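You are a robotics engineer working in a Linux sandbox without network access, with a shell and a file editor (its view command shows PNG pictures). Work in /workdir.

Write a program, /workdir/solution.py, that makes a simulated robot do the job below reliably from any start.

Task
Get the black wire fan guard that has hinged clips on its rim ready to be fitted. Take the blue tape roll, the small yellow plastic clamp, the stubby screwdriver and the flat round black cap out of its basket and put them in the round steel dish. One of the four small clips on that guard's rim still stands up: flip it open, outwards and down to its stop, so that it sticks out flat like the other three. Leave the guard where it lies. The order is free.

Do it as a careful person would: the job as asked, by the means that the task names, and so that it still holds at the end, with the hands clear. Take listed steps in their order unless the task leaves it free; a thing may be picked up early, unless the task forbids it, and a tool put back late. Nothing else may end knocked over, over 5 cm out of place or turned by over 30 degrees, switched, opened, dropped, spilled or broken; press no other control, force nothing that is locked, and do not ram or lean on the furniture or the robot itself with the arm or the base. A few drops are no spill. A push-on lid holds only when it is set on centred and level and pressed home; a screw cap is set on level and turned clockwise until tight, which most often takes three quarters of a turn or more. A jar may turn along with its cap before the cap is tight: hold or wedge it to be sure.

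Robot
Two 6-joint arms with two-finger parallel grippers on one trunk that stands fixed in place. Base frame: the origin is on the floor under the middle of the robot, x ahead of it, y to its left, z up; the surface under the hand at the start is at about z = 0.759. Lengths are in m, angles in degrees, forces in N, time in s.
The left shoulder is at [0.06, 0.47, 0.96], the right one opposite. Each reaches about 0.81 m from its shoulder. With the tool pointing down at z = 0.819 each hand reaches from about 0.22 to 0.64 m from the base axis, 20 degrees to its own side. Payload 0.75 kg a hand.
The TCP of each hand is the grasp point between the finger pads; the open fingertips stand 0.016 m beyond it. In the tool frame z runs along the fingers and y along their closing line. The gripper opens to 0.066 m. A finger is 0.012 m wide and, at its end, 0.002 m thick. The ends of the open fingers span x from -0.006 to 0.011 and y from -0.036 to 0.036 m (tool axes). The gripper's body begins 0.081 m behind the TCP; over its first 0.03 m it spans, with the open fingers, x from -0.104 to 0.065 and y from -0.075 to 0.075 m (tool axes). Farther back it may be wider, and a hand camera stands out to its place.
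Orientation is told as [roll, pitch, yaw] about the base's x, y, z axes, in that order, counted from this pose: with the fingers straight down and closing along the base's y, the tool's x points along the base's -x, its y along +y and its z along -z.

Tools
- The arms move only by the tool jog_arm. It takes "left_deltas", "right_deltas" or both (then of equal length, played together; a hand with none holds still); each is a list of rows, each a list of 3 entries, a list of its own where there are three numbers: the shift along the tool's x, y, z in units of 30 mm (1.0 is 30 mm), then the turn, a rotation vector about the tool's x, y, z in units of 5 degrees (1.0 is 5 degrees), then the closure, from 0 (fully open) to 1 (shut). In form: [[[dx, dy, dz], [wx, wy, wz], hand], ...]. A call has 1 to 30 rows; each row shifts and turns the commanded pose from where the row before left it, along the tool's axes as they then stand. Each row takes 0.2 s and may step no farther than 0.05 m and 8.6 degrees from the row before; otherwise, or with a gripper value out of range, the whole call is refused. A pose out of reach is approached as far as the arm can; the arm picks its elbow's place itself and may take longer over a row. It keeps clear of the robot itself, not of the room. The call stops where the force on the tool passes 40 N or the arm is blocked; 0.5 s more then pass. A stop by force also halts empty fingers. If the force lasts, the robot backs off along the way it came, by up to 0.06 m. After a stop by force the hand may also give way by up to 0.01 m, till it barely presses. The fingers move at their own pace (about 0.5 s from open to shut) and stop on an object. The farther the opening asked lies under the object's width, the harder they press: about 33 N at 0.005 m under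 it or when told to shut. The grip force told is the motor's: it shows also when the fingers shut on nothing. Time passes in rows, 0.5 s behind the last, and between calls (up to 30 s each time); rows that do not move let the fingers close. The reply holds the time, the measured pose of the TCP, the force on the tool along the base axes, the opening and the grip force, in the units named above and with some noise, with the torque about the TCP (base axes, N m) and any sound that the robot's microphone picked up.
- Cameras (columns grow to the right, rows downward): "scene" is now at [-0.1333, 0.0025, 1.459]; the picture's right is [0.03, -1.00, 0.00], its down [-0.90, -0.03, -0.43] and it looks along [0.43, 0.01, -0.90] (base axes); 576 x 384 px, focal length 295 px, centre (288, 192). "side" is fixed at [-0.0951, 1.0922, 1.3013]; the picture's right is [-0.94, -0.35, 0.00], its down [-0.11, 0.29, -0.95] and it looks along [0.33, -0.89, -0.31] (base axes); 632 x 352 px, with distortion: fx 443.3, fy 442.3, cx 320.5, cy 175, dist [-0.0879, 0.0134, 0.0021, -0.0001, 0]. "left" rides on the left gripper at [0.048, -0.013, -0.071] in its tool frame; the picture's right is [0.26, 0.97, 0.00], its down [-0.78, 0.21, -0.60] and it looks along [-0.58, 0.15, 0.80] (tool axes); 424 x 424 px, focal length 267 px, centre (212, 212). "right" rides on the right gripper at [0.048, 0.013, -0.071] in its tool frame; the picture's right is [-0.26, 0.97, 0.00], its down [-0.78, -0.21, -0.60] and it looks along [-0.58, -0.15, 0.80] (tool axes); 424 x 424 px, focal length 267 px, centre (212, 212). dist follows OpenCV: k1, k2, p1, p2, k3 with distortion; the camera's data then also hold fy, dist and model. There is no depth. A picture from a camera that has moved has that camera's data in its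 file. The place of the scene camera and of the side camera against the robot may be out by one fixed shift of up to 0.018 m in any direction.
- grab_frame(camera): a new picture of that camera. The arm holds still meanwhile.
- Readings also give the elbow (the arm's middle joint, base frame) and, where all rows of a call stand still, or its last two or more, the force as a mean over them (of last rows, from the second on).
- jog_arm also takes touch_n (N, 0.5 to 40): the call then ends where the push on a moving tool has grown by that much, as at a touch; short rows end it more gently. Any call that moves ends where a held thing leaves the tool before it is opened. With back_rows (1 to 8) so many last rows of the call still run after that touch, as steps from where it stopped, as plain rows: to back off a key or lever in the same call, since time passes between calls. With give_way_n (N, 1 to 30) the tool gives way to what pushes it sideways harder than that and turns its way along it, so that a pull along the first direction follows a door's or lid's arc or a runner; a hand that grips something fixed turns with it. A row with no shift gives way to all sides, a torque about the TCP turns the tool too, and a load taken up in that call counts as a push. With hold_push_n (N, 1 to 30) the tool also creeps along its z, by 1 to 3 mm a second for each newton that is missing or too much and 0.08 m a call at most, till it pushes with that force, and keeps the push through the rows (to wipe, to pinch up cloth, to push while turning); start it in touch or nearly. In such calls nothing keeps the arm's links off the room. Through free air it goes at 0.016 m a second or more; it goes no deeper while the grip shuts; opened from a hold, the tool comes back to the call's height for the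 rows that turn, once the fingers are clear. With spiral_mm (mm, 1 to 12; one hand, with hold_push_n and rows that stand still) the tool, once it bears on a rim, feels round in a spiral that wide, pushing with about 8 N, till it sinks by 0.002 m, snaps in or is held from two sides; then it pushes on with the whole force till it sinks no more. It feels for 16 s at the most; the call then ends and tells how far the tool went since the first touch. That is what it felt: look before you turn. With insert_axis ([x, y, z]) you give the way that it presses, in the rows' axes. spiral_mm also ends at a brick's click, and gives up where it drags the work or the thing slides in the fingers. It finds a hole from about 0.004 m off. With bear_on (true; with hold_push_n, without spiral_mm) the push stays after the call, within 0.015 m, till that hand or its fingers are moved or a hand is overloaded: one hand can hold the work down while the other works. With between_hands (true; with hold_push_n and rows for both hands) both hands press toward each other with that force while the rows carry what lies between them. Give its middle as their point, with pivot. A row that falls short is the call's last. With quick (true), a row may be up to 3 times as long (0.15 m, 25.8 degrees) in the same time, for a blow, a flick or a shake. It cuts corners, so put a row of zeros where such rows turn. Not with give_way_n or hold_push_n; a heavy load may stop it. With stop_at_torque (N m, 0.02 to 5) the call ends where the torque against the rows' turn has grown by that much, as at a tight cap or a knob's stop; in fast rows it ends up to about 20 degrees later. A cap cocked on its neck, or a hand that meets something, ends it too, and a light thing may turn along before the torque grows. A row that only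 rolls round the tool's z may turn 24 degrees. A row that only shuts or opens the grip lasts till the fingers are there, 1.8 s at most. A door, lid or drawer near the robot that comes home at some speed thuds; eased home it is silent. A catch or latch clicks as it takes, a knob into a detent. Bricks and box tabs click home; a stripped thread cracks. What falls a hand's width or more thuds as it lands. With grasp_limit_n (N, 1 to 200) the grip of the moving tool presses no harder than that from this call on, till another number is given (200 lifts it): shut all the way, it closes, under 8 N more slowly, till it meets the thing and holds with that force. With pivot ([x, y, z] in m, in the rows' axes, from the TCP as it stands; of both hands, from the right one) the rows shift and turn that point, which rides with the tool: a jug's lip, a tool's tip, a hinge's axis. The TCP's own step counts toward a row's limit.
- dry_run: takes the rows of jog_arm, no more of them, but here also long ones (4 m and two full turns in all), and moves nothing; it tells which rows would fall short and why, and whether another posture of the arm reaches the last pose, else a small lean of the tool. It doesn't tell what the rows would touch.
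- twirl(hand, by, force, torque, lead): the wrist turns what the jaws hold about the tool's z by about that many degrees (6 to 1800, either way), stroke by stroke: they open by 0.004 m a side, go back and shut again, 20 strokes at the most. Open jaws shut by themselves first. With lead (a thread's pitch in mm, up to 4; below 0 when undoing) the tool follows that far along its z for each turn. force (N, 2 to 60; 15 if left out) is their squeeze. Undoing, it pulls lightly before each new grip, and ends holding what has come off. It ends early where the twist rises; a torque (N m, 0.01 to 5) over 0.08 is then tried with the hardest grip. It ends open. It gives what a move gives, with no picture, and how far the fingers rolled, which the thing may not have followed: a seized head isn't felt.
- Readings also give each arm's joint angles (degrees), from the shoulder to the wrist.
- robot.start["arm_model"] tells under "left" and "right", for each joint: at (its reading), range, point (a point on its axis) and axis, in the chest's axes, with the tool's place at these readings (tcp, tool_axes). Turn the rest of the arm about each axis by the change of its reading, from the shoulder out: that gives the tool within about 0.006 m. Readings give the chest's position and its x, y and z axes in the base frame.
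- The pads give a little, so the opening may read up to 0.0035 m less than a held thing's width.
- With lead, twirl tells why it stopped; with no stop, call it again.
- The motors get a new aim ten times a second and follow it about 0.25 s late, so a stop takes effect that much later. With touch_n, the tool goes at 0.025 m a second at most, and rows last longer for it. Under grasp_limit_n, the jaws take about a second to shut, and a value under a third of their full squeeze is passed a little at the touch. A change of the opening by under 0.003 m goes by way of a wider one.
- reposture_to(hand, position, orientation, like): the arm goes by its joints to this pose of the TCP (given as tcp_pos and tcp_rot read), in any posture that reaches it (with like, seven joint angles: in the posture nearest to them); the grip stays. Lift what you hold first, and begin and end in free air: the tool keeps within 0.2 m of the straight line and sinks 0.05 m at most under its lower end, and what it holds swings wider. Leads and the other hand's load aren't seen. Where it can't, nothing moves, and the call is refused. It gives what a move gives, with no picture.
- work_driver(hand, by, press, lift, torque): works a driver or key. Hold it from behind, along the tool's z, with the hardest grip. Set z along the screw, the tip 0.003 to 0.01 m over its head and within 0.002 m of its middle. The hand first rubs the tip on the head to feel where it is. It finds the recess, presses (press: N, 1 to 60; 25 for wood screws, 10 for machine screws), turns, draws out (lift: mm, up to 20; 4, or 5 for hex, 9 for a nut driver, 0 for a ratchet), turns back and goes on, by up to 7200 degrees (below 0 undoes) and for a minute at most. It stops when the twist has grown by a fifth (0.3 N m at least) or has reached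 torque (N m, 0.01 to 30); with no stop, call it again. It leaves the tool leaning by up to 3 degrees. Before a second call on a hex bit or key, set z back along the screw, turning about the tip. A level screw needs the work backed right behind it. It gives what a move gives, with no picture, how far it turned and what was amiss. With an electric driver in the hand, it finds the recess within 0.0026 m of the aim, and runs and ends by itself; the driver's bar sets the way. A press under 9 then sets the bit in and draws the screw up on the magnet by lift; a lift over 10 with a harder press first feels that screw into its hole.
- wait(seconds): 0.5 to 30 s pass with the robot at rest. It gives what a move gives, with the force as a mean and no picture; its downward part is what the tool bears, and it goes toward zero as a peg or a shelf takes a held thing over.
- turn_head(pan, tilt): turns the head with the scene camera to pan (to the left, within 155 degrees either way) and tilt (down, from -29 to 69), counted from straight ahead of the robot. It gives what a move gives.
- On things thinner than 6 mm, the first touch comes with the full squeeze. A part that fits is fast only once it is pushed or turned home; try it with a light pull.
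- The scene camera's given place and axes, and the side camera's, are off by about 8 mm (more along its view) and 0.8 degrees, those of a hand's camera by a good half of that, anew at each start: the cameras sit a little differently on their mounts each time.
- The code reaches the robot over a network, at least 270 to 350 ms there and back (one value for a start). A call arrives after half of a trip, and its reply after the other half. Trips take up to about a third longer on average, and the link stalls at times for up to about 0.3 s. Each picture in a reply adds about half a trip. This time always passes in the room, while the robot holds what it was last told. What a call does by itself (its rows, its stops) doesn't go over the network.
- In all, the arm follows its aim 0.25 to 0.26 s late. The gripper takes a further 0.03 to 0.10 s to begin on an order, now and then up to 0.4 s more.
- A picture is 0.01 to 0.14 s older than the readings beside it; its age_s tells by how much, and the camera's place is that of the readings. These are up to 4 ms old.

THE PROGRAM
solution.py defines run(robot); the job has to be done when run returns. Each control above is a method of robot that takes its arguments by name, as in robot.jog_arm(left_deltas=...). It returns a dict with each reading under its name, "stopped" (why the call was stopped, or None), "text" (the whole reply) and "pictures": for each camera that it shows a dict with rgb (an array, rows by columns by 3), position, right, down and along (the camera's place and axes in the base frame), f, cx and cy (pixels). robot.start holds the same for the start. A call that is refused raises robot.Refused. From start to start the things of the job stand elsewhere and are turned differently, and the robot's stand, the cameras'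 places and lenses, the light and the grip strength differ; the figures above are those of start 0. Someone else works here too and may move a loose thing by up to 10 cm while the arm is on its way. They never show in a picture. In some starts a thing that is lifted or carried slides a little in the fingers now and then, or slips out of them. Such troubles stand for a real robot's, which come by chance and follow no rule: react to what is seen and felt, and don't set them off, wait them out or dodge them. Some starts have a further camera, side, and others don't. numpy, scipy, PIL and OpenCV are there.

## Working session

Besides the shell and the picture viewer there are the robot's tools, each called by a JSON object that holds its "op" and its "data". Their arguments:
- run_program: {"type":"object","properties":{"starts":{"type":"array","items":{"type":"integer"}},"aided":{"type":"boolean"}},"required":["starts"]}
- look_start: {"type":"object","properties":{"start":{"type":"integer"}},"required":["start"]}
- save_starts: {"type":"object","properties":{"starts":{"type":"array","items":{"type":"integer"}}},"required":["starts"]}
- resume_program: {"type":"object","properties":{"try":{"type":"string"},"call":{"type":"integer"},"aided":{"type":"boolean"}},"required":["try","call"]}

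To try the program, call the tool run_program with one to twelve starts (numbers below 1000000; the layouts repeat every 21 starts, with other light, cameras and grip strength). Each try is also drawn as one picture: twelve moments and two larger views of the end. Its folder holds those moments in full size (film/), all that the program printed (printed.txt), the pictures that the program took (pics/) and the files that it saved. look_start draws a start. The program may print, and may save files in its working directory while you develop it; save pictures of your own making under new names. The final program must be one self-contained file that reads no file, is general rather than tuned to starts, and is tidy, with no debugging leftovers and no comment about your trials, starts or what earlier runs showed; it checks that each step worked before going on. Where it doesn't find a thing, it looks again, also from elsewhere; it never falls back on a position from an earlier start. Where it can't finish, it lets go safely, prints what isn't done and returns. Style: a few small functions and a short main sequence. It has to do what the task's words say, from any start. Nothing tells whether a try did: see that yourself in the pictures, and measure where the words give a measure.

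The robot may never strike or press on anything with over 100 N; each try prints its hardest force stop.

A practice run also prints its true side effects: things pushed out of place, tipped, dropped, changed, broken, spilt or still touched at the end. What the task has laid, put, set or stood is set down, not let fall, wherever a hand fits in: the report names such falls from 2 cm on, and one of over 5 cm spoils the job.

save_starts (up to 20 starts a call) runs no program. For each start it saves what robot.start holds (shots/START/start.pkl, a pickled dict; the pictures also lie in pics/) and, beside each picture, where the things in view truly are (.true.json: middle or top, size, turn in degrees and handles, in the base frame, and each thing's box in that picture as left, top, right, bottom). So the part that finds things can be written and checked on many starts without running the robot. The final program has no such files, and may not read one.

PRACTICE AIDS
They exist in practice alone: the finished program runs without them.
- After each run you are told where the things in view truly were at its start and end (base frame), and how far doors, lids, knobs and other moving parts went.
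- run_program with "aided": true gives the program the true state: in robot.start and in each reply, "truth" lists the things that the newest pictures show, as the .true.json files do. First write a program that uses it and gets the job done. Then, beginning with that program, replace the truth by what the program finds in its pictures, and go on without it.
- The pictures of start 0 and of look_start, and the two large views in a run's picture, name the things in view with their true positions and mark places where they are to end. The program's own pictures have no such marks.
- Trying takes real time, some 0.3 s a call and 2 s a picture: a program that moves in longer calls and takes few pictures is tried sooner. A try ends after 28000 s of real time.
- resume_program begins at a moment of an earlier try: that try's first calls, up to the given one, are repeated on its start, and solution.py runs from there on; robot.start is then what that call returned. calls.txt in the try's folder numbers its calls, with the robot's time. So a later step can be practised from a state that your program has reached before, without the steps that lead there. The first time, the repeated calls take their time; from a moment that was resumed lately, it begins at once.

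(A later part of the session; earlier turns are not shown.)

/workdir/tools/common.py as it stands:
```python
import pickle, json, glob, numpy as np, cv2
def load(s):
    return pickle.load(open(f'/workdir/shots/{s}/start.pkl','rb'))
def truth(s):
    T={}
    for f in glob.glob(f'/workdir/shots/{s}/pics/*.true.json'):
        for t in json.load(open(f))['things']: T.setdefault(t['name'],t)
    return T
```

```bash
cd /workdir && export OMP_NUM_THREADS=1; python3 tools/plansim.py plan 2 8 12 17 18 19 20 6 2>&1 | cut -c1-170
```

```text
2 True [0.59 0.5 ] [0.41 0.18] [ 0.461 -0.11 ] [ 2. 10.] [9. 0.] 0.6
    ck cap l lean 0.0 yaw [-90. -90.] [ 0.342 -0.005] cost [ 0.2 10.6  0.3] gap 18.2 body 0.165 elbow [70, 51] 0.4
    ck cap r lean 0.4 yaw [60.  0.] dish cost [1.3 3.4 3.2] gap 7.4 body 0.025 elbow [92, 80] 0.4
     clamp l lean 0.0 yaw [ -45. -107.] [0.342 0.007] cost [0.  6.2 0.1] gap 15.5 body 0.15 elbow [89, 57] 0.6
     clamp r lean 0.0 yaw [ 73. 103.] dish cost [0.  0.4 0.2] gap 6.7 body 0.055 elbow [58, 58] 0.6
    driver l lean 0.0 yaw [  0. -90.] [ 0.329 -0.005] cost [0.2 9.5 0.3] gap 18.7 body 0.18 elbow [92, 54] 0.4
    driver r lean 0.4 yaw [90.  0.] dish cost [1.4 2.  1.7] gap 5.7 body 0.035 elbow [90, 70] 0.4
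    e roll l lean 0.0 yaw [ -45. -135.] [ 0.354 -0.018] cost [0.  6.2 0.4] gap 20.3 body 0.145 elbow [106, 55] 0.3
    e roll r lean 0.0 yaw [60. 75.] dish cost [0.  0.2 0.1] gap 7.5 body 0.047 elbow [65, 72] 0.3
8 True [0.42 0.56] [0.36 0.13] [ 0.374 -0.123] [2. 6.] [-6. -1.] 0.7
    ck cap r lean 0.4 yaw [45. 45.] dish cost [3.3 1.8 1.7] gap 7.4 body 0.087 elbow [49, 118] 0.3
     clamp l lean 0.4 yaw [-45. -58.] dish cost [1.3 4.5 3.9] gap 12.4 body 0.035 elbow [109, 43] 0.6
    driver l lean 0.0 yaw [ 0. 45.] [0.341 0.072] cost [ 0.2 11.8  0.3] gap 11.3 body 0.055 elbow [94, 79] 0.4
    driver r lean 0.2 yaw [45.  0.] dish cost [1.4 1.3 0.6] gap 7.8 body 0.085 elbow [49, 92] 0.4
    e roll l lean 0.0 yaw [-45. -60.] [0.329 0.084] cost [0.  9.9 0. ] gap 14.8 body 0.062 elbow [106, 83] 0.3
    e roll r lean 0.2 yaw [90. 75.] dish cost [0.9 0.5 0.4] gap 7.4 body 0.075 elbow [50, 102] 0.3
12 True [0.56 0.52] [0.41 0.23] [ 0.48  -0.035] [ 0. 20.] [ 0. -1.] 0.6
    ck cap l lean 0.0 yaw [-90. -75.] [0.345 0.042] cost [ 0.2 19.1  0. ] gap 28.9 body 0.13 elbow [81, 65] 0.4
    ck cap r lean 0.4 yaw [60.  0.] dish cost [ 1.3 12.1  6.5] gap 16.1 body 0.02 elbow [82, 45] 0.4
     clamp l lean 0.4 yaw [-45. -62.] dish cost [1.3 2.9 2.9] gap 12.0 body 0.035 elbow [120, 46] 0.6
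    driver l lean 0.4 yaw [  0. -90.] dish cost [1.4 5.9 3.1] gap 6.1 body 0.045 elbow [118, 48] 0.4
    e roll l lean 0.0 yaw [-45. -60.] [0.357 0.042] cost [ 0. 15.  0.] gap 19.5 body 0.12 elbow [114, 62] 0.4
    e roll r lean 0.4 yaw [60.  0.] dish cost [1.3 8.1 6. ] gap 3.1 body 0.02 elbow [80, 50] 0.4
17 True [0.28 0.54] [0.36 0.23] [ 0.411 -0.115] [-12.   0.] [-9.  1.] 0.6
    ck cap l lean 0.0 yaw [-90. -75.] [0.344 0.02 ] cost [0.2 9.  0.1] gap 20.5 body 0.06 elbow [93, 62] 0.5
    ck cap r lean 0.4 yaw [75.  0.] dish cost [1.4 2.3 2.2] gap 7.4 body 0.035 elbow [79, 86] 0.5
     clamp l lean 0.0 yaw [-45. -92.] [0.319 0.008] cost [0.  6.  0.1] gap 41.8 body 0.11 elbow [108, 63] 0.7
     clamp r lean 0.0 yaw [88. 73.] dish cost [0.1 0.4 0.2] gap 6.5 body 0.04 elbow [56, 91] 0.7
    driver l lean 0.0 yaw [   0. -105.] [0.306 0.008] cost [0.1 6.3 0.1] gap 28.5 body 0.115 elbow [110, 65] 0.6
    driver r lean 0.0 yaw [75. 90.] dish cost [0.1 0.7 0.4] gap 5.7 body 0.065 elbow [59, 80] 0.5
    e roll l lean 0.0 yaw [-45. -60.] [0.319 0.008] cost [0.  6.9 0. ] gap 25.7 body 0.085 elbow [122, 62] 0.4
    e roll r lean 0.0 yaw [ 75. 105.] dish cost [0.1 1.5 1.4] gap 7.5 body 0.032 elbow [59, 82] 0.4
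18 True [0.44 0.6 ] [0.41 0.13] [ 0.358 -0.114] [  0. -20.] [ 0. -2.] 0.6
    ck cap l lean 0.4 yaw [  0. -90.] dish cost [1.4 2.1 2. ] gap 7.4 body 0.13 elbow [78, 51] 0.4
     clamp l lean 0.0 yaw [ -45. -122.] [0.371 0.037] cost [ 0.  11.3  0.2] gap 10.2 body 0.105 elbow [76, 70] 0.5
     clamp r lean 0.2 yaw [ 58. -32.] dish cost [1.3 0.7 0.7] gap 10.2 body 0.108 elbow [45, 100] 0.5
    driver l lean 0.4 yaw [  0. -75.] dish cost [1.4 2.9 1.8] gap 4.0 body 0.15 elbow [101, 50] 0.4
    e roll l lean 0.0 yaw [-45. -45.] [0.371 0.062] cost [ 0.  11.6  0. ] gap 15.2 body 0.06 elbow [96, 77] 0.5
    e roll r lean 0.4 yaw [60. 30.] dish cost [1.3 1.8 1.3] gap 5.0 body 0.086 elbow [56, 107] 0.4
19 True [0.51 0.59] [0.41 0.18] [ 0.353 -0.182] [8. 4.] [ 9. -6.] 0.9
    ck cap l lean 0.0 yaw [-90. -90.] [ 0.344 -0.013] cost [0.1 6.1 0.3] gap 21.0 body 0.164 elbow [70, 51] 0.5
    ck cap r lean 0.0 yaw [60. 15.] dish cost [0.  0.2 0.1] gap 7.4 body 0.061 elbow [65, 94] 0.5
     clamp l lean 0.0 yaw [ -45. -103.] [0.344 0.   ] cost [0.  5.7 0.1] gap 18.4 body 0.155 elbow [89, 57] 0.8
     clamp r lean 0.0 yaw [77. 47.] dish cost [0.1 0.3 0.1] gap 6.7 body 0.115 elbow [60, 110] 1.1
    driver l lean 0.2 yaw [  0. -90.] [ 0.344 -0.013] cost [0.4 6.6 0.4] gap 16.8 body 0.166 elbow [102, 68] 0.5
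    driver r lean 0.0 yaw [ 90. -30.] dish cost [0.1 0.8 0.4] gap 5.7 body 0.081 elbow [64, 107] 0.5
    e roll l lean 0.0 yaw [ -45. -135.] [ 0.357 -0.025] cost [0.  5.7 0.4] gap 22.9 body 0.146 elbow [106, 55] 0.4
    e roll r lean 0.0 yaw [60. 45.] dish cost [0.  0.1 0. ] gap 7.5 body 0.065 elbow [65, 96] 0.4
20 True [0.29 0.53] [0.41 0.23] [ 0.39 -0.05] [ 2. 12.] [-6.  0.] 0.6
    ck cap l lean 0.2 yaw [  0. -75.] dish cost [0.5 0.6 0.4] gap 7.4 body 0.105 elbow [91, 58] 0.3
     clamp l lean 0.4 yaw [-45. -62.] dish cost [1.3 1.8 1.6] gap 6.5 body 0.091 elbow [120, 48] 0.5
    driver l lean 0.2 yaw [  0. -60.] dish cost [0.4 1.7 0.8] gap 5.7 body 0.111 elbow [109, 51] 0.3
    e roll l lean 0.4 yaw [-30. -15.] dish cost [1.3 1.6 1.4] gap 6.8 body 0.072 elbow [133, 59] 0.3
6 True [0.65 0.57] [ 0.36 -0.07] [ 0.401 -0.419] [10. -8.] [-1. -3.] 0.5
    ck cap r lean 0.0 yaw [90. 90.] dish cost [0.1 0.6 0.5] gap 7.4 body 0.04 elbow [80, 114] 0.4
     clamp r lean 0.0 yaw [135. -77.] dish cost [0.2 0.5 0.4] gap 7.4 body 0.076 elbow [96, 124] 0.7
    driver r lean 0.0 yaw [  0. -75.] dish cost [0.2 0.9 0.5] gap 5.7 body 0.073 elbow [64, 125] 0.4
    e roll r lean 0.0 yaw [ 60. -60.] dish cost [0.  1.2 1.1] gap 7.5 body 0.034 elbow [76, 118] 0.4
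```

View /tmp/a.png

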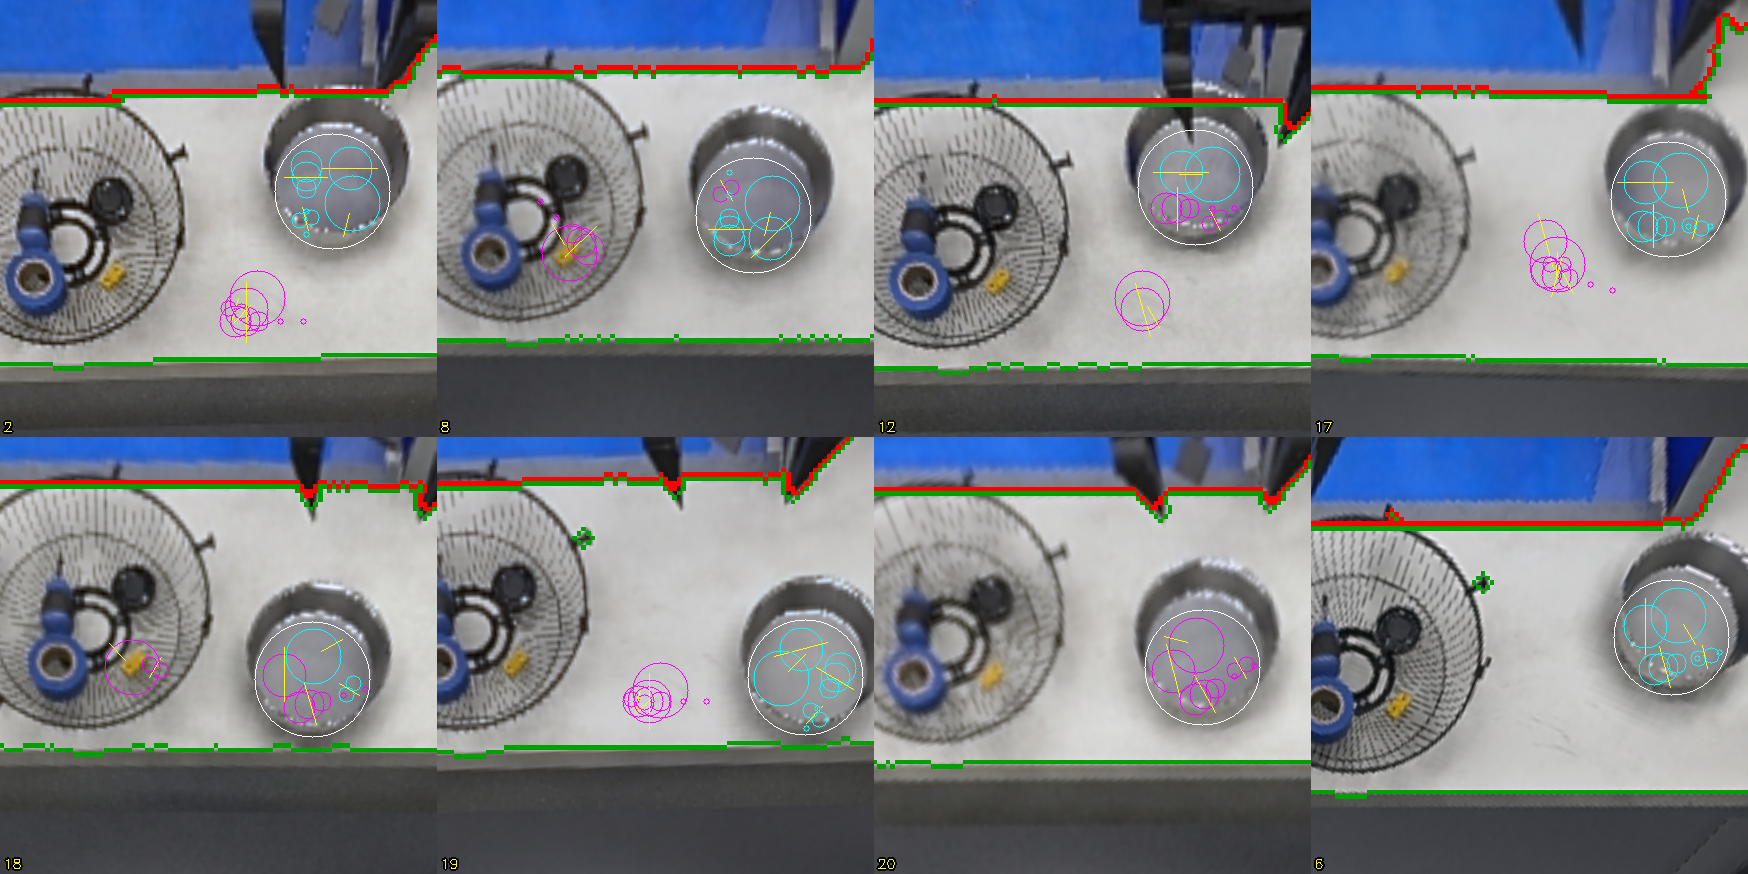

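{"op": "run_program", "data": {"starts": [0,2,5,6,8,9,12,16,17,18,19,20], "aided": true}}

```text
start 0: the program ran to its end; ended at 427 s after 235 calls; force stops 0; side effects: none; picture: runs/013_start0/film.png
truly, at the start (base frame, m): base cap middle [0.4, 0.18, 0.768], turned -90.0 degrees; steel parts dish middle [0.338, -0.155, 0.78], turned -89.0 degrees; plain yoke clamp middle [0.32, 0.18, 0.767], turned -45.0 degrees; insulating tape middle [0.31, 0.26, 0.773], turned -90.0 degrees; stubby screwdriver middle [0.39, 0.26, 0.779], turned 0.0 degrees; left front guard clip middle [0.327, 0.099, 0.815], turned to 0.0 degrees (shut 0.0, open 90.0); right back guard clip middle [0.418, 0.361, 0.797], turned to 90.0 degrees (shut 0.0, open 90.0); left back guard clip middle [0.25, 0.322, 0.797], turned to 90.0 degrees (shut 0.0, open 90.0); right front guard clip middle [0.499, 0.195, 0.797], turned to 90.0 degrees (shut 0.0, open 90.0); rear fan guard middle [0.36, 0.23, 0.784], turned 0.0 degrees; meter switch middle [0.616, -0.31, 0.782], turned to 0.0 degrees (shut 0.0, open 90.0)
truly, at the end (base frame, m): base cap middle [0.311, -0.178, 0.777], turned -77.0 degrees; steel parts dish middle [0.338, -0.154, 0.78], turned -89.0 degrees; plain yoke clamp middle [0.366, -0.125, 0.777], turned -105.0 degrees; insulating tape middle [0.351, -0.173, 0.788], turned -105.0 degrees; stubby screwdriver middle [0.344, -0.124, 0.79], turned -2.0 degrees; left front guard clip middle [0.325, 0.091, 0.797], turned to 90.0 degrees (shut 0.0, open 90.0); left back guard clip middle [0.254, 0.323, 0.797], turned to 90.0 degrees (shut 0.0, open 90.0); right back guard clip middle [0.423, 0.358, 0.797], turned to 90.0 degrees (shut 0.0, open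 90.0); rear fan guard middle [0.362, 0.229, 0.784], turned -1.0 degrees; fan propeller middle [0.582, -0.601, 0.778], turned -90.0 degrees
truly, parts that move: left front guard clip turns from 0 (shut) to 90 (open) degrees: 0 at the start, 0 to 90 on the way, 90 at the end; right back guard clip turns from 0 (shut) to 90 (open) degrees: 90 at the start, 90 to 90 on the way, 90 at the end; left back guard clip turns from 0 (shut) to 90 (open) degrees: 90 at the start, 90 to 90 on the way, 90 at the end; right front guard clip turns from 0 (shut) to 90 (open) degrees: 90 at the start, 90 to 90 on the way, 90 at the end; meter switch turns from 0 (shut) to 90 (open) degrees: 0 at the start, 0 to 0 on the way, 0 at the end
Trouble: the yellow clamp is not in the fingers
Done.

start 2: the program ran to its end; ended at 381 s after 210 calls; force stops 0; side effects: none; picture: runs/013_start2/film.png
truly, at the start (base frame, m): base cap middle [0.45, 0.13, 0.768], turned -90.0 degrees; steel parts dish middle [0.461, -0.11, 0.78], turned 13.0 degrees; plain yoke clamp middle [0.37, 0.13, 0.767], turned -45.0 degrees; insulating tape middle [0.36, 0.21, 0.773], turned -90.0 degrees; stubby screwdriver middle [0.44, 0.21, 0.779], turned 0.0 degrees; left front guard clip middle [0.377, 0.049, 0.815], turned to 0.0 degrees (shut 0.0, open 90.0); left back guard clip middle [0.3, 0.272, 0.797], turned to 90.0 degrees (shut 0.0, open 90.0); rear fan guard middle [0.41, 0.18, 0.784], turned 0.0 degrees; right back guard clip middle [0.468, 0.311, 0.797], turned to 90.0 degrees (shut 0.0, open 90.0); right front guard clip middle [0.549, 0.145, 0.797], turned to 90.0 degrees (shut 0.0, open 90.0)
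truly, at the end (base frame, m): base cap middle [0.492, -0.083, 0.777], turned -80.0 degrees; steel parts dish middle [0.463, -0.105, 0.78], turned 17.0 degrees; plain yoke clamp middle [0.427, -0.127, 0.777], turned -62.0 degrees; insulating tape middle [0.478, -0.122, 0.788], turned -60.0 degrees; stubby screwdriver middle [0.435, -0.103, 0.79], turned -105.0 degrees; left front guard clip middle [0.379, 0.039, 0.797], turned to 90.0 degrees (shut 0.0, open 90.0); left back guard clip middle [0.299, 0.268, 0.797], turned to 90.0 degrees (shut 0.0, open 90.0); rear fan guard middle [0.41, 0.179, 0.784], turned 1.0 degrees; fan propeller middle [0.632, -0.651, 0.778], turned -90.0 degrees
truly, parts that move: left front guard clip turns from 0 (shut) to 90 (open) degrees: 0 at the start, 0 to 90 on the way, 90 at the end; left back guard clip turns from 0 (shut) to 90 (open) degrees: 90 at the start, 90 to 90 on the way, 90 at the end; right back guard clip turns from 0 (shut) to 90 (open) degrees: 90 at the start, 90 to 90 on the way, 90 at the end; right front guard clip turns from 0 (shut) to 90 (open) degrees: 90 at the start, 90 to 90 on the way, 90 at the end; meter switch turns from 0 (shut) to 90 (open) degrees: 0 at the start, 0 to 0 on the way, 0 at the end
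Done.

start 5: the program ran to its end; ended at 399 s after 205 calls; force stops 0; side effects: none; picture: runs/013_start5/film.png
truly, at the start (base frame, m): base cap middle [0.4, 0.13, 0.768], turned -90.0 degrees; steel parts dish middle [0.425, -0.105, 0.78], turned 167.0 degrees; plain yoke clamp middle [0.32, 0.13, 0.767], turned -45.0 degrees; insulating tape middle [0.31, 0.21, 0.773], turned -90.0 degrees; stubby screwdriver middle [0.39, 0.21, 0.779], turned 0.0 degrees; left front guard clip middle [0.327, 0.049, 0.815], turned to 0.0 degrees (shut 0.0, open 90.0); left back guard clip middle [0.25, 0.272, 0.797], turned to 90.0 degrees (shut 0.0, open 90.0); right back guard clip middle [0.418, 0.311, 0.797], turned to 90.0 degrees (shut 0.0, open 90.0); rear fan guard middle [0.36, 0.18, 0.784], turned 0.0 degrees; right front guard clip middle [0.499, 0.145, 0.797], turned to 90.0 degrees (shut 0.0, open 90.0); long self-tapping screw middle [0.629, 0.16, 0.763], turned -154.0 degrees; motor screw middle [0.669, 0.147, 0.763], turned 93.0 degrees
truly, at the end (base frame, m): base cap middle [0.449, -0.122, 0.777], turned -151.0 degrees; steel parts dish middle [0.425, -0.105, 0.78], turned 167.0 degrees; plain yoke clamp middle [0.396, -0.074, 0.777], turned -46.0 degrees; insulating tape middle [0.415, -0.125, 0.788], turned -6.0 degrees; stubby screwdriver middle [0.417, -0.075, 0.79], turned -178.0 degrees; left front guard clip middle [0.328, 0.041, 0.797], turned to 90.0 degrees (shut 0.0, open 90.0); right back guard clip middle [0.415, 0.312, 0.797], turned to 90.0 degrees (shut 0.0, open 90.0); left back guard clip middle [0.248, 0.27, 0.797], turned to 90.0 degrees (shut 0.0, open 90.0); fan propeller middle [0.582, -0.651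, 0.778], turned -90.0 degrees; rear fan guard middle [0.359, 0.181, 0.784], turned 1.0 degrees; meter switch middle [0.616, -0.36, 0.782], turned to 0.0 degrees (shut 0.0, open 90.0)
truly, parts that move: left front guard clip turns from 0 (shut) to 90 (open) degrees: 0 at the start, 0 to 90 on the way, 90 at the end; left back guard clip turns from 0 (shut) to 90 (open) degrees: 90 at the start, 90 to 90 on the way, 90 at the end; right back guard clip turns from 0 (shut) to 90 (open) degrees: 90 at the start, 90 to 90 on the way, 90 at the end; right front guard clip turns from 0 (shut) to 90 (open) degrees: 90 at the start, 90 to 90 on the way, 90 at the end; meter switch turns from 0 (shut) to 90 (open) degrees: 0 at the start, 0 to 0 on the way, 0 at the end
Trouble: the fingers do not get down beside the tape roll
Done.

start 6: the program ran to its end; ended at 224 s after 120 calls; force stops 0; side effects: none; picture: runs/013_start6/film.png
truly, at the start (base frame, m): base cap middle [0.4, -0.12, 0.768], turned -90.0 degrees; steel parts dish middle [0.401, -0.419, 0.78], turned 49.0 degrees; plain yoke clamp middle [0.32, -0.12, 0.767], turned -45.0 degrees; insulating tape middle [0.31, -0.04, 0.773], turned -90.0 degrees; stubby screwdriver middle [0.39, -0.04, 0.779], turned 0.0 degrees; left front guard clip middle [0.327, -0.201, 0.815], turned to 0.0 degrees (shut 0.0, open 90.0); right back guard clip middle [0.418, 0.061, 0.797], turned to 90.0 degrees (shut 0.0, open 90.0); left back guard clip middle [0.25, 0.022, 0.797], turned to 90.0 degrees (shut 0.0, open 90.0); rear fan guard middle [0.36, -0.07, 0.784], turned 0.0 degrees; long self-tapping screw middle [0.629, -0.091, 0.763], turned -154.0 degrees; motor screw middle [0.669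, -0.103, 0.763], turned 93.0 degrees; worn bearing middle [0.727, 0.092, 0.763], turned -90.0 degrees; front end shield middle [0.74, 0.001, 0.772], turned -38.0 degrees
truly, at the end (base frame, m): base cap middle [0.423, -0.39, 0.777], turned -96.0 degrees; steel parts dish middle [0.401, -0.419, 0.78], turned 49.0 degrees; plain yoke clamp middle [0.38, -0.455, 0.776], turned -93.0 degrees; insulating tape middle [0.426, -0.428, 0.788], turned 150.0 degrees; stubby screwdriver middle [0.376, -0.428, 0.79], turned -78.0 degrees; left front guard clip middle [0.332, -0.206, 0.798], turned to 86.4 degrees (shut 0.0, open 90.0); meter switch middle [0.616, -0.61, 0.782], turned to 0.0 degrees (shut 0.0, open 90.0); motor cover middle [0.6, 0.749, 0.813], turned -90.0 degrees
truly, parts that move: left front guard clip turns from 0 (shut) to 90 (open) degrees: 0 at the start, 0 to 86.4 on the way, 86.4 at the end; right back guard clip turns from 0 (shut) to 90 (open) degrees: 90 at the start, 90 to 90 on the way, 90 at the end; left back guard clip turns from 0 (shut) to 90 (open) degrees: 90 at the start, 90 to 90 on the way, 90 at the end; meter switch turns from 0 (shut) to 90 (open) degrees: 0 at the start, 0 to 0 on the way, 0 at the end; right front guard clip turns from 0 (shut) to 90 (open) degrees: 90 at the start, 90 to 90 on the way, 90 at the end
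Done.

start 8: the program ran to its end; ended at 345 s after 187 calls; force stops 0; side effects: none; picture: runs/013_start8/film.png
truly, at the start (base frame, m): base cap middle [0.4, 0.08, 0.768], turned -90.0 degrees; steel parts dish middle [0.374, -0.123, 0.78], turned -17.0 degrees; plain yoke clamp middle [0.32, 0.08, 0.767], turned -45.0 degrees; insulating tape middle [0.31, 0.16, 0.773], turned -90.0 degrees; stubby screwdriver middle [0.39, 0.16, 0.779], turned 0.0 degrees; left front guard clip middle [0.327, -0.001, 0.815], turned to 0.0 degrees (shut 0.0, open 90.0); left back guard clip middle [0.251, 0.222, 0.797], turned to 90.0 degrees (shut 0.0, open 90.0); rear fan guard middle [0.36, 0.13, 0.784], turned 0.0 degrees; right back guard clip middle [0.418, 0.261, 0.797], turned to 90.0 degrees (shut 0.0, open 90.0); right front guard clip middle [0.499, 0.095, 0.797], turned to 90.0 degrees (shut 0.0, open 90.0)
truly, at the end (base frame, m): base cap middle [0.353, -0.148, 0.777], turned -92.0 degrees; steel parts dish middle [0.376, -0.124, 0.78], turned -18.0 degrees; plain yoke clamp middle [0.406, -0.099, 0.776], turned -88.0 degrees; insulating tape middle [0.391, -0.148, 0.788], turned -122.0 degrees; stubby screwdriver middle [0.384, -0.095, 0.79], turned 0.0 degrees; left front guard clip middle [0.328, -0.011, 0.797], turned to 90.0 degrees (shut 0.0, open 90.0); right back guard clip middle [0.414, 0.261, 0.797], turned to 90.0 degrees (shut 0.0, open 90.0); left back guard clip middle [0.247, 0.218, 0.797], turned to 90.0 degrees (shut 0.0, open 90.0); fan propeller middle [0.582, -0.701, 0.778], turned -90.0 degrees; meter switch middle [0.616, -0.41, 0.782], turned to 0.0 degrees (shut 0.0, open 90.0); rear fan guard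 middle [0.359, 0.129, 0.784], turned 1.0 degrees
truly, parts that move: left front guard clip turns from 0 (shut) to 90 (open) degrees: 0 at the start, 0 to 90 on the way, 90 at the end; left back guard clip turns from 0 (shut) to 90 (open) degrees: 90 at the start, 90 to 90 on the way, 90 at the end; right back guard clip turns from 0 (shut) to 90 (open) degrees: 90 at the start, 90 to 90 on the way, 90 at the end; right front guard clip turns from 0 (shut) to 90 (open) degrees: 90 at the start, 90 to 90 on the way, 90 at the end; meter switch turns from 0 (shut) to 90 (open) degrees: 0 at the start, 0 to 0 on the way, 0 at the end
Done.

start 9: the program ran to its end; ended at 470 s after 243 calls; force stops 0; side effects: none; picture: runs/013_start9/film.png
truly, at the start (base frame, m): base cap middle [0.45, 0.13, 0.768], turned -90.0 degrees; steel parts dish middle [0.471, -0.093, 0.78], turned 120.0 degrees; plain yoke clamp middle [0.37, 0.13, 0.767], turned -45.0 degrees; insulating tape middle [0.36, 0.21, 0.773], turned -90.0 degrees; stubby screwdriver middle [0.44, 0.21, 0.779], turned 0.0 degrees; left front guard clip middle [0.377, 0.049, 0.815], turned to 0.0 degrees (shut 0.0, open 90.0); right back guard clip middle [0.468, 0.311, 0.797], turned to 90.0 degrees (shut 0.0, open 90.0); left back guard clip middle [0.301, 0.272, 0.797], turned to 90.0 degrees (shut 0.0, open 90.0); rear fan guard middle [0.41, 0.18, 0.784], turned 0.0 degrees; right front guard clip middle [0.549, 0.145, 0.797], turned to 90.0 degrees (shut 0.0, open 90.0)
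truly, at the end (base frame, m): base cap middle [0.499, -0.069, 0.777], turned -119.0 degrees; steel parts dish middle [0.471, -0.093, 0.78], turned 120.0 degrees; plain yoke clamp middle [0.443, -0.12, 0.776], turned -92.0 degrees; insulating tape middle [0.494, -0.114, 0.787], turned -101.0 degrees; stubby screwdriver middle [0.445, -0.097, 0.79], turned -89.0 degrees; left front guard clip middle [0.371, 0.043, 0.797], turned to 90.0 degrees (shut 0.0, open 90.0); left back guard clip middle [0.298, 0.274, 0.797], turned to 90.0 degrees (shut 0.0, open 90.0); right back guard clip middle [0.466, 0.312, 0.797], turned to 90.0 degrees (shut 0.0, open 90.0); rear fan guard middle [0.407, 0.182, 0.784], turned 0.0 degrees; fan propeller middle [0.632, -0.651, 0.778], turned -90.0 degrees
truly, parts that move: left front guard clip turns from 0 (shut) to 90 (open) degrees: 0 at the start, 0 to 90 on the way, 90 at the end; right back guard clip turns from 0 (shut) to 90 (open) degrees: 90 at the start, 90 to 90 on the way, 90 at the end; left back guard clip turns from 0 (shut) to 90 (open) degrees: 90 at the start, 90 to 90 on the way, 90 at the end; right front guard clip turns from 0 (shut) to 90 (open) degrees: 90 at the start, 90 to 90 on the way, 90 at the end; meter switch turns from 0 (shut) to 90 (open) degrees: 0 at the start, 0 to 0 on the way, 0 at the end
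Trouble: the right arm stopped: stopped in row 8 (right hand): the held thing left the tool; the commanded pose is now the measured one
Done.

start 12: the program ran to its end; ended at 353 s after 188 calls; force stops 0; side effects: none; picture: runs/013_start12/film.png
truly, at the start (base frame, m): base cap middle [0.45, 0.18, 0.768], turned -90.0 degrees; steel parts dish middle [0.48, -0.035, 0.78], turned 47.0 degrees; plain yoke clamp middle [0.37, 0.18, 0.767], turned -45.0 degrees; insulating tape middle [0.36, 0.26, 0.773], turned -90.0 degrees; stubby screwdriver middle [0.44, 0.26, 0.779], turned 0.0 degrees; left front guard clip middle [0.377, 0.099, 0.815], turned to 0.0 degrees (shut 0.0, open 90.0); right back guard clip middle [0.468, 0.361, 0.797], turned to 90.0 degrees (shut 0.0, open 90.0); left back guard clip middle [0.3, 0.322, 0.797], turned to 90.0 degrees (shut 0.0, open 90.0); rear fan guard middle [0.41, 0.23, 0.784], turned 0.0 degrees
truly, at the end (base frame, m): base cap middle [0.503, -0.059, 0.777], turned -102.0 degrees; steel parts dish middle [0.48, -0.035, 0.78], turned 48.0 degrees; plain yoke clamp middle [0.449, -0.009, 0.776], turned -25.0 degrees; insulating tape middle [0.498, -0.022, 0.788], turned -139.0 degrees; stubby screwdriver middle [0.454, -0.033, 0.79], turned 88.0 degrees; left front guard clip middle [0.378, 0.089, 0.797], turned to 90.0 degrees (shut 0.0, open 90.0); left back guard clip middle [0.298, 0.318, 0.797], turned to 90.0 degrees (shut 0.0, open 90.0); rear fan guard middle [0.409, 0.229, 0.784], turned 1.0 degrees; fan propeller middle [0.632, -0.601, 0.778], turned -90.0 degrees; right front guard clip middle [0.549, 0.197, 0.797], turned to 90.0 degrees (shut 0.0, open 90.0)
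truly, parts that move: left front guard clip turns from 0 (shut) to 90 (open) degrees: 0 at the start, 0 to 90 on the way, 90 at the end; right back guard clip turns from 0 (shut) to 90 (open) degrees: 90 at the start, 90 to 90 on the way, 90 at the end; left back guard clip turns from 0 (shut) to 90 (open) degrees: 90 at the start, 90 to 90 on the way, 90 at the end; right front guard clip turns from 0 (shut) to 90 (open) degrees: 90 at the start, 90 to 90 on the way, 90 at the end; meter switch turns from 0 (shut) to 90 (open) degrees: 0 at the start, 0 to 0 on the way, 0 at the end
Done.

start 16: the program ran to its end; ended at 524 s after 278 calls; force stops 0; side effects: none; picture: runs/013_start16/film.png
truly, at the start (base frame, m): base cap middle [0.45, 0.13, 0.768], turned -90.0 degrees; steel parts dish middle [0.393, -0.161, 0.78], turned 166.0 degrees; plain yoke clamp middle [0.37, 0.13, 0.767], turned -45.0 degrees; insulating tape middle [0.36, 0.21, 0.773], turned -90.0 degrees; stubby screwdriver middle [0.44, 0.21, 0.779], turned 0.0 degrees; left front guard clip middle [0.377, 0.049, 0.815], turned to 0.0 degrees (shut 0.0, open 90.0); left back guard clip middle [0.3, 0.272, 0.797], turned to 90.0 degrees (shut 0.0, open 90.0); rear fan guard middle [0.41, 0.18, 0.784], turned 0.0 degrees; right back guard clip middle [0.468, 0.311, 0.797], turned to 90.0 degrees (shut 0.0, open 90.0); right front guard clip middle [0.549, 0.145, 0.797], turned to 90.0 degrees (shut 0.0, open 90.0)
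truly, at the end (base frame, m): base cap middle [0.4, -0.168, 0.777], turned -34.0 degrees; steel parts dish middle [0.42, -0.194, 0.78], turned 174.0 degrees; plain yoke clamp middle [0.434, -0.15, 0.776], turned -94.0 degrees; insulating tape middle [0.443, -0.205, 0.782], turned -136.0 degrees; stubby screwdriver middle [0.406, -0.173, 0.793], turned 20.0 degrees; left front guard clip middle [0.38, 0.044, 0.797], turned to 90.0 degrees (shut 0.0, open 90.0); left back guard clip middle [0.302, 0.273, 0.797], turned to 90.0 degrees (shut 0.0, open 90.0); right back guard clip middle [0.469, 0.315, 0.797], turned to 90.0 degrees (shut 0.0, open 90.0); rear fan guard middle [0.413, 0.184, 0.784], turned 1.0 degrees; fan propeller middle [0.632, -0.651, 0.778], turned -90.0 degrees
truly, parts that move: left front guard clip turns from 0 (shut) to 90 (open) degrees: 0 at the start, 0 to 90 on the way, 90 at the end; left back guard clip turns from 0 (shut) to 90 (open) degrees: 90 at the start, 90 to 90 on the way, 90 at the end; right back guard clip turns from 0 (shut) to 90 (open) degrees: 90 at the start, 90 to 90 on the way, 90 at the end; right front guard clip turns from 0 (shut) to 90 (open) degrees: 90 at the start, 90 to 90 on the way, 90 at the end; meter switch turns from 0 (shut) to 90 (open) degrees: 0 at the start, 0 to 0 on the way, 0 at the end
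Trouble: the stubby screwdriver does not get down
Trouble: not everything that was put in the dish is seen to lie there
Trouble: not everything that was put in the dish is seen to lie there
Done.

start 17: the program ran to its end; ended at 370 s after 206 calls; force stops 0; side effects: none; picture: runs/013_start17/film.png
truly, at the start (base frame, m): base cap middle [0.4, 0.18, 0.768], turned -90.0 degrees; steel parts dish middle [0.411, -0.115, 0.78], turned 106.0 degrees; plain yoke clamp middle [0.32, 0.18, 0.767], turned -45.0 degrees; insulating tape middle [0.31, 0.26, 0.773], turned -90.0 degrees; stubby screwdriver middle [0.39, 0.26, 0.779], turned 0.0 degrees; left front guard clip middle [0.327, 0.099, 0.815], turned to 0.0 degrees (shut 0.0, open 90.0); right back guard clip middle [0.418, 0.361, 0.797], turned to 90.0 degrees (shut 0.0, open 90.0); left back guard clip middle [0.25, 0.322, 0.797], turned to 90.0 degrees (shut 0.0, open 90.0); rear fan guard middle [0.36, 0.23, 0.784], turned 0.0 degrees; right front guard clip middle [0.499, 0.195, 0.797], turned to 90.0 degrees (shut 0.0, open 90.0); long self-tapping screw middle [0.629, 0.21, 0.763], turned -154.0 degrees; motor screw middle [0.669, 0.197, 0.763], turned 93.0 degrees; worn bearing middle [0.727, 0.392, 0.763], turned -90.0 degrees; meter switch middle [0.616, -0.31, 0.782], turned to 0.0 degrees (shut 0.0, open 90.0); front end shield middle [0.74, 0.301, 0.772], turned -38.0 degrees
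truly, at the end (base frame, m): base cap middle [0.432, -0.095, 0.777], turned 61.0 degrees; steel parts dish middle [0.411, -0.115, 0.78], turned 106.0 degrees; plain yoke clamp middle [0.377, -0.132, 0.776], turned -94.0 degrees; insulating tape middle [0.428, -0.131, 0.788], turned -91.0 degrees; stubby screwdriver middle [0.386, -0.108, 0.79], turned -106.0 degrees; left front guard clip middle [0.325, 0.091, 0.797], turned to 90.0 degrees (shut 0.0, open 90.0); left back guard clip middle [0.25, 0.321, 0.797], turned to 90.0 degrees (shut 0.0, open 90.0); right back guard clip middle [0.417, 0.36, 0.797], turned to 90.0 degrees (shut 0.0, open 90.0); rear fan guard middle [0.359, 0.23, 0.784], turned 0.0 degrees; fan propeller middle [0.582, -0.601, 0.778], turned -90.0 degrees; right front guard clip middle [0.498, 0.195, 0.797], turned to 90.0 degrees (shut 0.0, open 90.0)
truly, parts that move: left front guard clip turns from 0 (shut) to 90 (open) degrees: 0 at the start, 0 to 90 on the way, 90 at the end; right back guard clip turns from 0 (shut) to 90 (open) degrees: 90 at the start, 90 to 90 on the way, 90 at the end; left back guard clip turns from 0 (shut) to 90 (open) degrees: 90 at the start, 90 to 90 on the way, 90 at the end; right front guard clip turns from 0 (shut) to 90 (open) degrees: 90 at the start, 90 to 90 on the way, 90 at the end; meter switch turns from 0 (shut) to 90 (open) degrees: 0 at the start, 0 to 0 on the way, 0 at the end
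Done.

start 18: the program ran to its end; ended at 321 s after 166 calls; force stops 0; side effects: none; picture: runs/013_start18/film.png
truly, at the start (base frame, m): base cap middle [0.45, 0.08, 0.768], turned -90.0 degrees; steel parts dish middle [0.358, -0.114, 0.78], turned -96.0 degrees; plain yoke clamp middle [0.37, 0.08, 0.767], turned -45.0 degrees; insulating tape middle [0.36, 0.16, 0.773], turned -90.0 degrees; stubby screwdriver middle [0.44, 0.16, 0.779], turned 0.0 degrees; left front guard clip middle [0.377, -0.001, 0.815], turned to 0.0 degrees (shut 0.0, open 90.0); left back guard clip middle [0.3, 0.222, 0.797], turned to 90.0 degrees (shut 0.0, open 90.0); right back guard clip middle [0.468, 0.261, 0.797], turned to 90.0 degrees (shut 0.0, open 90.0); rear fan guard middle [0.41, 0.13, 0.784], turned 0.0 degrees; right front guard clip middle [0.549, 0.095, 0.797], turned to 90.0 degrees (shut 0.0, open 90.0)
truly, at the end (base frame, m): base cap middle [0.374, -0.086, 0.777], turned -179.0 degrees; steel parts dish middle [0.358, -0.113, 0.78], turned -98.0 degrees; plain yoke clamp middle [0.335, -0.145, 0.777], turned 133.0 degrees; insulating tape middle [0.382, -0.121, 0.788], turned -115.0 degrees; stubby screwdriver middle [0.332, -0.12, 0.79], turned -96.0 degrees; left front guard clip middle [0.383, -0.012, 0.797], turned to 90.0 degrees (shut 0.0, open 90.0); left back guard clip middle [0.293, 0.214, 0.797], turned to 90.0 degrees (shut 0.0, open 90.0); right back guard clip middle [0.458, 0.263, 0.797], turned to 90.0 degrees (shut 0.0, open 90.0)
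truly, parts that move: left front guard clip turns from 0 (shut) to 90 (open) degrees: 0 at the start, 0 to 90 on the way, 90 at the end; left back guard clip turns from 0 (shut) to 90 (open) degrees: 90 at the start, 90 to 90 on the way, 90 at the end; right back guard clip turns from 0 (shut) to 90 (open) degrees: 90 at the start, 90 to 90 on the way, 90 at the end; right front guard clip turns from 0 (shut) to 90 (open) degrees: 90 at the start, 90 to 90 on the way, 90 at the end; meter switch turns from 0 (shut) to 90 (open) degrees: 0 at the start, 0 to 0 on the way, 0 at the end
Done.

start 19: the program ran to its end; ended at 384 s after 209 calls; force stops 0; side effects: none; picture: runs/013_start19/film.png
truly, at the start (base frame, m): base cap middle [0.45, 0.13, 0.768], turned -90.0 degrees; steel parts dish middle [0.353, -0.182, 0.78], turned -34.0 degrees; plain yoke clamp middle [0.37, 0.13, 0.767], turned -45.0 degrees; insulating tape middle [0.36, 0.21, 0.773], turned -90.0 degrees; stubby screwdriver middle [0.44, 0.21, 0.779], turned 0.0 degrees; left front guard clip middle [0.377, 0.049, 0.815], turned to 0.0 degrees (shut 0.0, open 90.0); left back guard clip middle [0.301, 0.272, 0.797], turned to 90.0 degrees (shut 0.0, open 90.0); right back guard clip middle [0.468, 0.311, 0.797], turned to 90.0 degrees (shut 0.0, open 90.0); rear fan guard middle [0.41, 0.18, 0.784], turned 0.0 degrees; right front guard clip middle [0.549, 0.145, 0.797], turned to 90.0 degrees (shut 0.0, open 90.0)
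truly, at the end (base frame, m): base cap middle [0.387, -0.17, 0.777], turned -105.0 degrees; steel parts dish middle [0.353, -0.182, 0.78], turned -33.0 degrees; plain yoke clamp middle [0.319, -0.188, 0.777], turned -133.0 degrees; insulating tape middle [0.352, -0.155, 0.788], turned -113.0 degrees; stubby screwdriver middle [0.335, -0.206, 0.79], turned 152.0 degrees; left front guard clip middle [0.369, 0.043, 0.797], turned to 90.0 degrees (shut 0.0, open 90.0); left back guard clip middle [0.301, 0.276, 0.797], turned to 90.0 degrees (shut 0.0, open 90.0); right back guard clip middle [0.469, 0.31, 0.797], turned to 90.0 degrees (shut 0.0, open 90.0); fan propeller middle [0.632, -0.651, 0.778], turned -90.0 degrees; rear fan guard middle [0.408, 0.182, 0.784], turned -2.0 degrees
truly, parts that move: left front guard clip turns from 0 (shut) to 90 (open) degrees: 0 at the start, 0 to 90 on the way, 90 at the end; left back guard clip turns from 0 (shut) to 90 (open) degrees: 90 at the start, 90 to 90 on the way, 90 at the end; right back guard clip turns from 0 (shut) to 90 (open) degrees: 90 at the start, 90 to 90 on the way, 90 at the end; right front guard clip turns from 0 (shut) to 90 (open) degrees: 90 at the start, 90 to 90 on the way, 90 at the end; meter switch turns from 0 (shut) to 90 (open) degrees: 0 at the start, 0 to 0 on the way, 0 at the end
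Done.

start 20: the program ran to its end; ended at 787 s after 388 calls; force stops 0; side effects: dish was pushed out of place; picture: runs/013_start20/film.png
truly, at the start (base frame, m): base cap middle [0.45, 0.18, 0.768], turned -90.0 degrees; steel parts dish middle [0.39, -0.05, 0.78], turned -20.0 degrees; plain yoke clamp middle [0.37, 0.18, 0.767], turned -45.0 degrees; insulating tape middle [0.36, 0.26, 0.773], turned -90.0 degrees; stubby screwdriver middle [0.44, 0.26, 0.779], turned 0.0 degrees; left front guard clip middle [0.377, 0.099, 0.815], turned to 0.0 degrees (shut 0.0, open 90.0); right back guard clip middle [0.468, 0.361, 0.797], turned to 90.0 degrees (shut 0.0, open 90.0); left back guard clip middle [0.3, 0.322, 0.797], turned to 90.0 degrees (shut 0.0, open 90.0); rear fan guard middle [0.41, 0.23, 0.784], turned 0.0 degrees; right front guard clip middle [0.549, 0.195, 0.797], turned to 90.0 degrees (shut 0.0, open 90.0); motor screw middle [0.719, 0.197, 0.763], turned 93.0 degrees
truly, at the end (base frame, m): base cap middle [0.377, -0.004, 0.777], turned -110.0 degrees; steel parts dish middle [0.346, 0.01, 0.78], turned 21.0 degrees; plain yoke clamp middle [0.376, 0.046, 0.776], turned -20.0 degrees; insulating tape middle [0.373, 0.015, 0.79], turned 33.0 degrees; stubby screwdriver middle [0.324, 0.02, 0.782], turned -87.0 degrees; left front guard clip middle [0.378, 0.091, 0.797], turned to 90.0 degrees (shut 0.0, open 90.0); left back guard clip middle [0.3, 0.321, 0.797], turned to 90.0 degrees (shut 0.0, open 90.0); right back guard clip middle [0.467, 0.362, 0.797], turned to 90.0 degrees (shut 0.0, open 90.0); fan propeller middle [0.632, -0.601, 0.778], turned -90.0 degrees; rear fan guard middle [0.411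, 0.231, 0.784], turned 1.0 degrees; meter switch middle [0.666, -0.31, 0.782], turned to 0.0 degrees (shut 0.0, open 90.0)
truly, parts that move: left front guard clip turns from 0 (shut) to 90 (open) degrees: 0 at the start, 0 to 90 on the way, 90 at the end; right back guard clip turns from 0 (shut) to 90 (open) degrees: 90 at the start, 90 to 90 on the way, 90 at the end; left back guard clip turns from 0 (shut) to 90 (open) degrees: 90 at the start, 90 to 90 on the way, 90 at the end; right front guard clip turns from 0 (shut) to 90 (open) degrees: 90 at the start, 90 to 90 on the way, 90 at the end; meter switch turns from 0 (shut) to 90 (open) degrees: 0 at the start, 0 to 0 on the way, 0 at the end
Trouble: the dish is not where it was
Trouble: the dish is not where it was
Trouble: the dish is not where it was
Trouble: the dish is not where it was
Trouble: the stubby screwdriver is not where it was
Trouble: the fingers do not get down beside the yellow clamp
Done.
```

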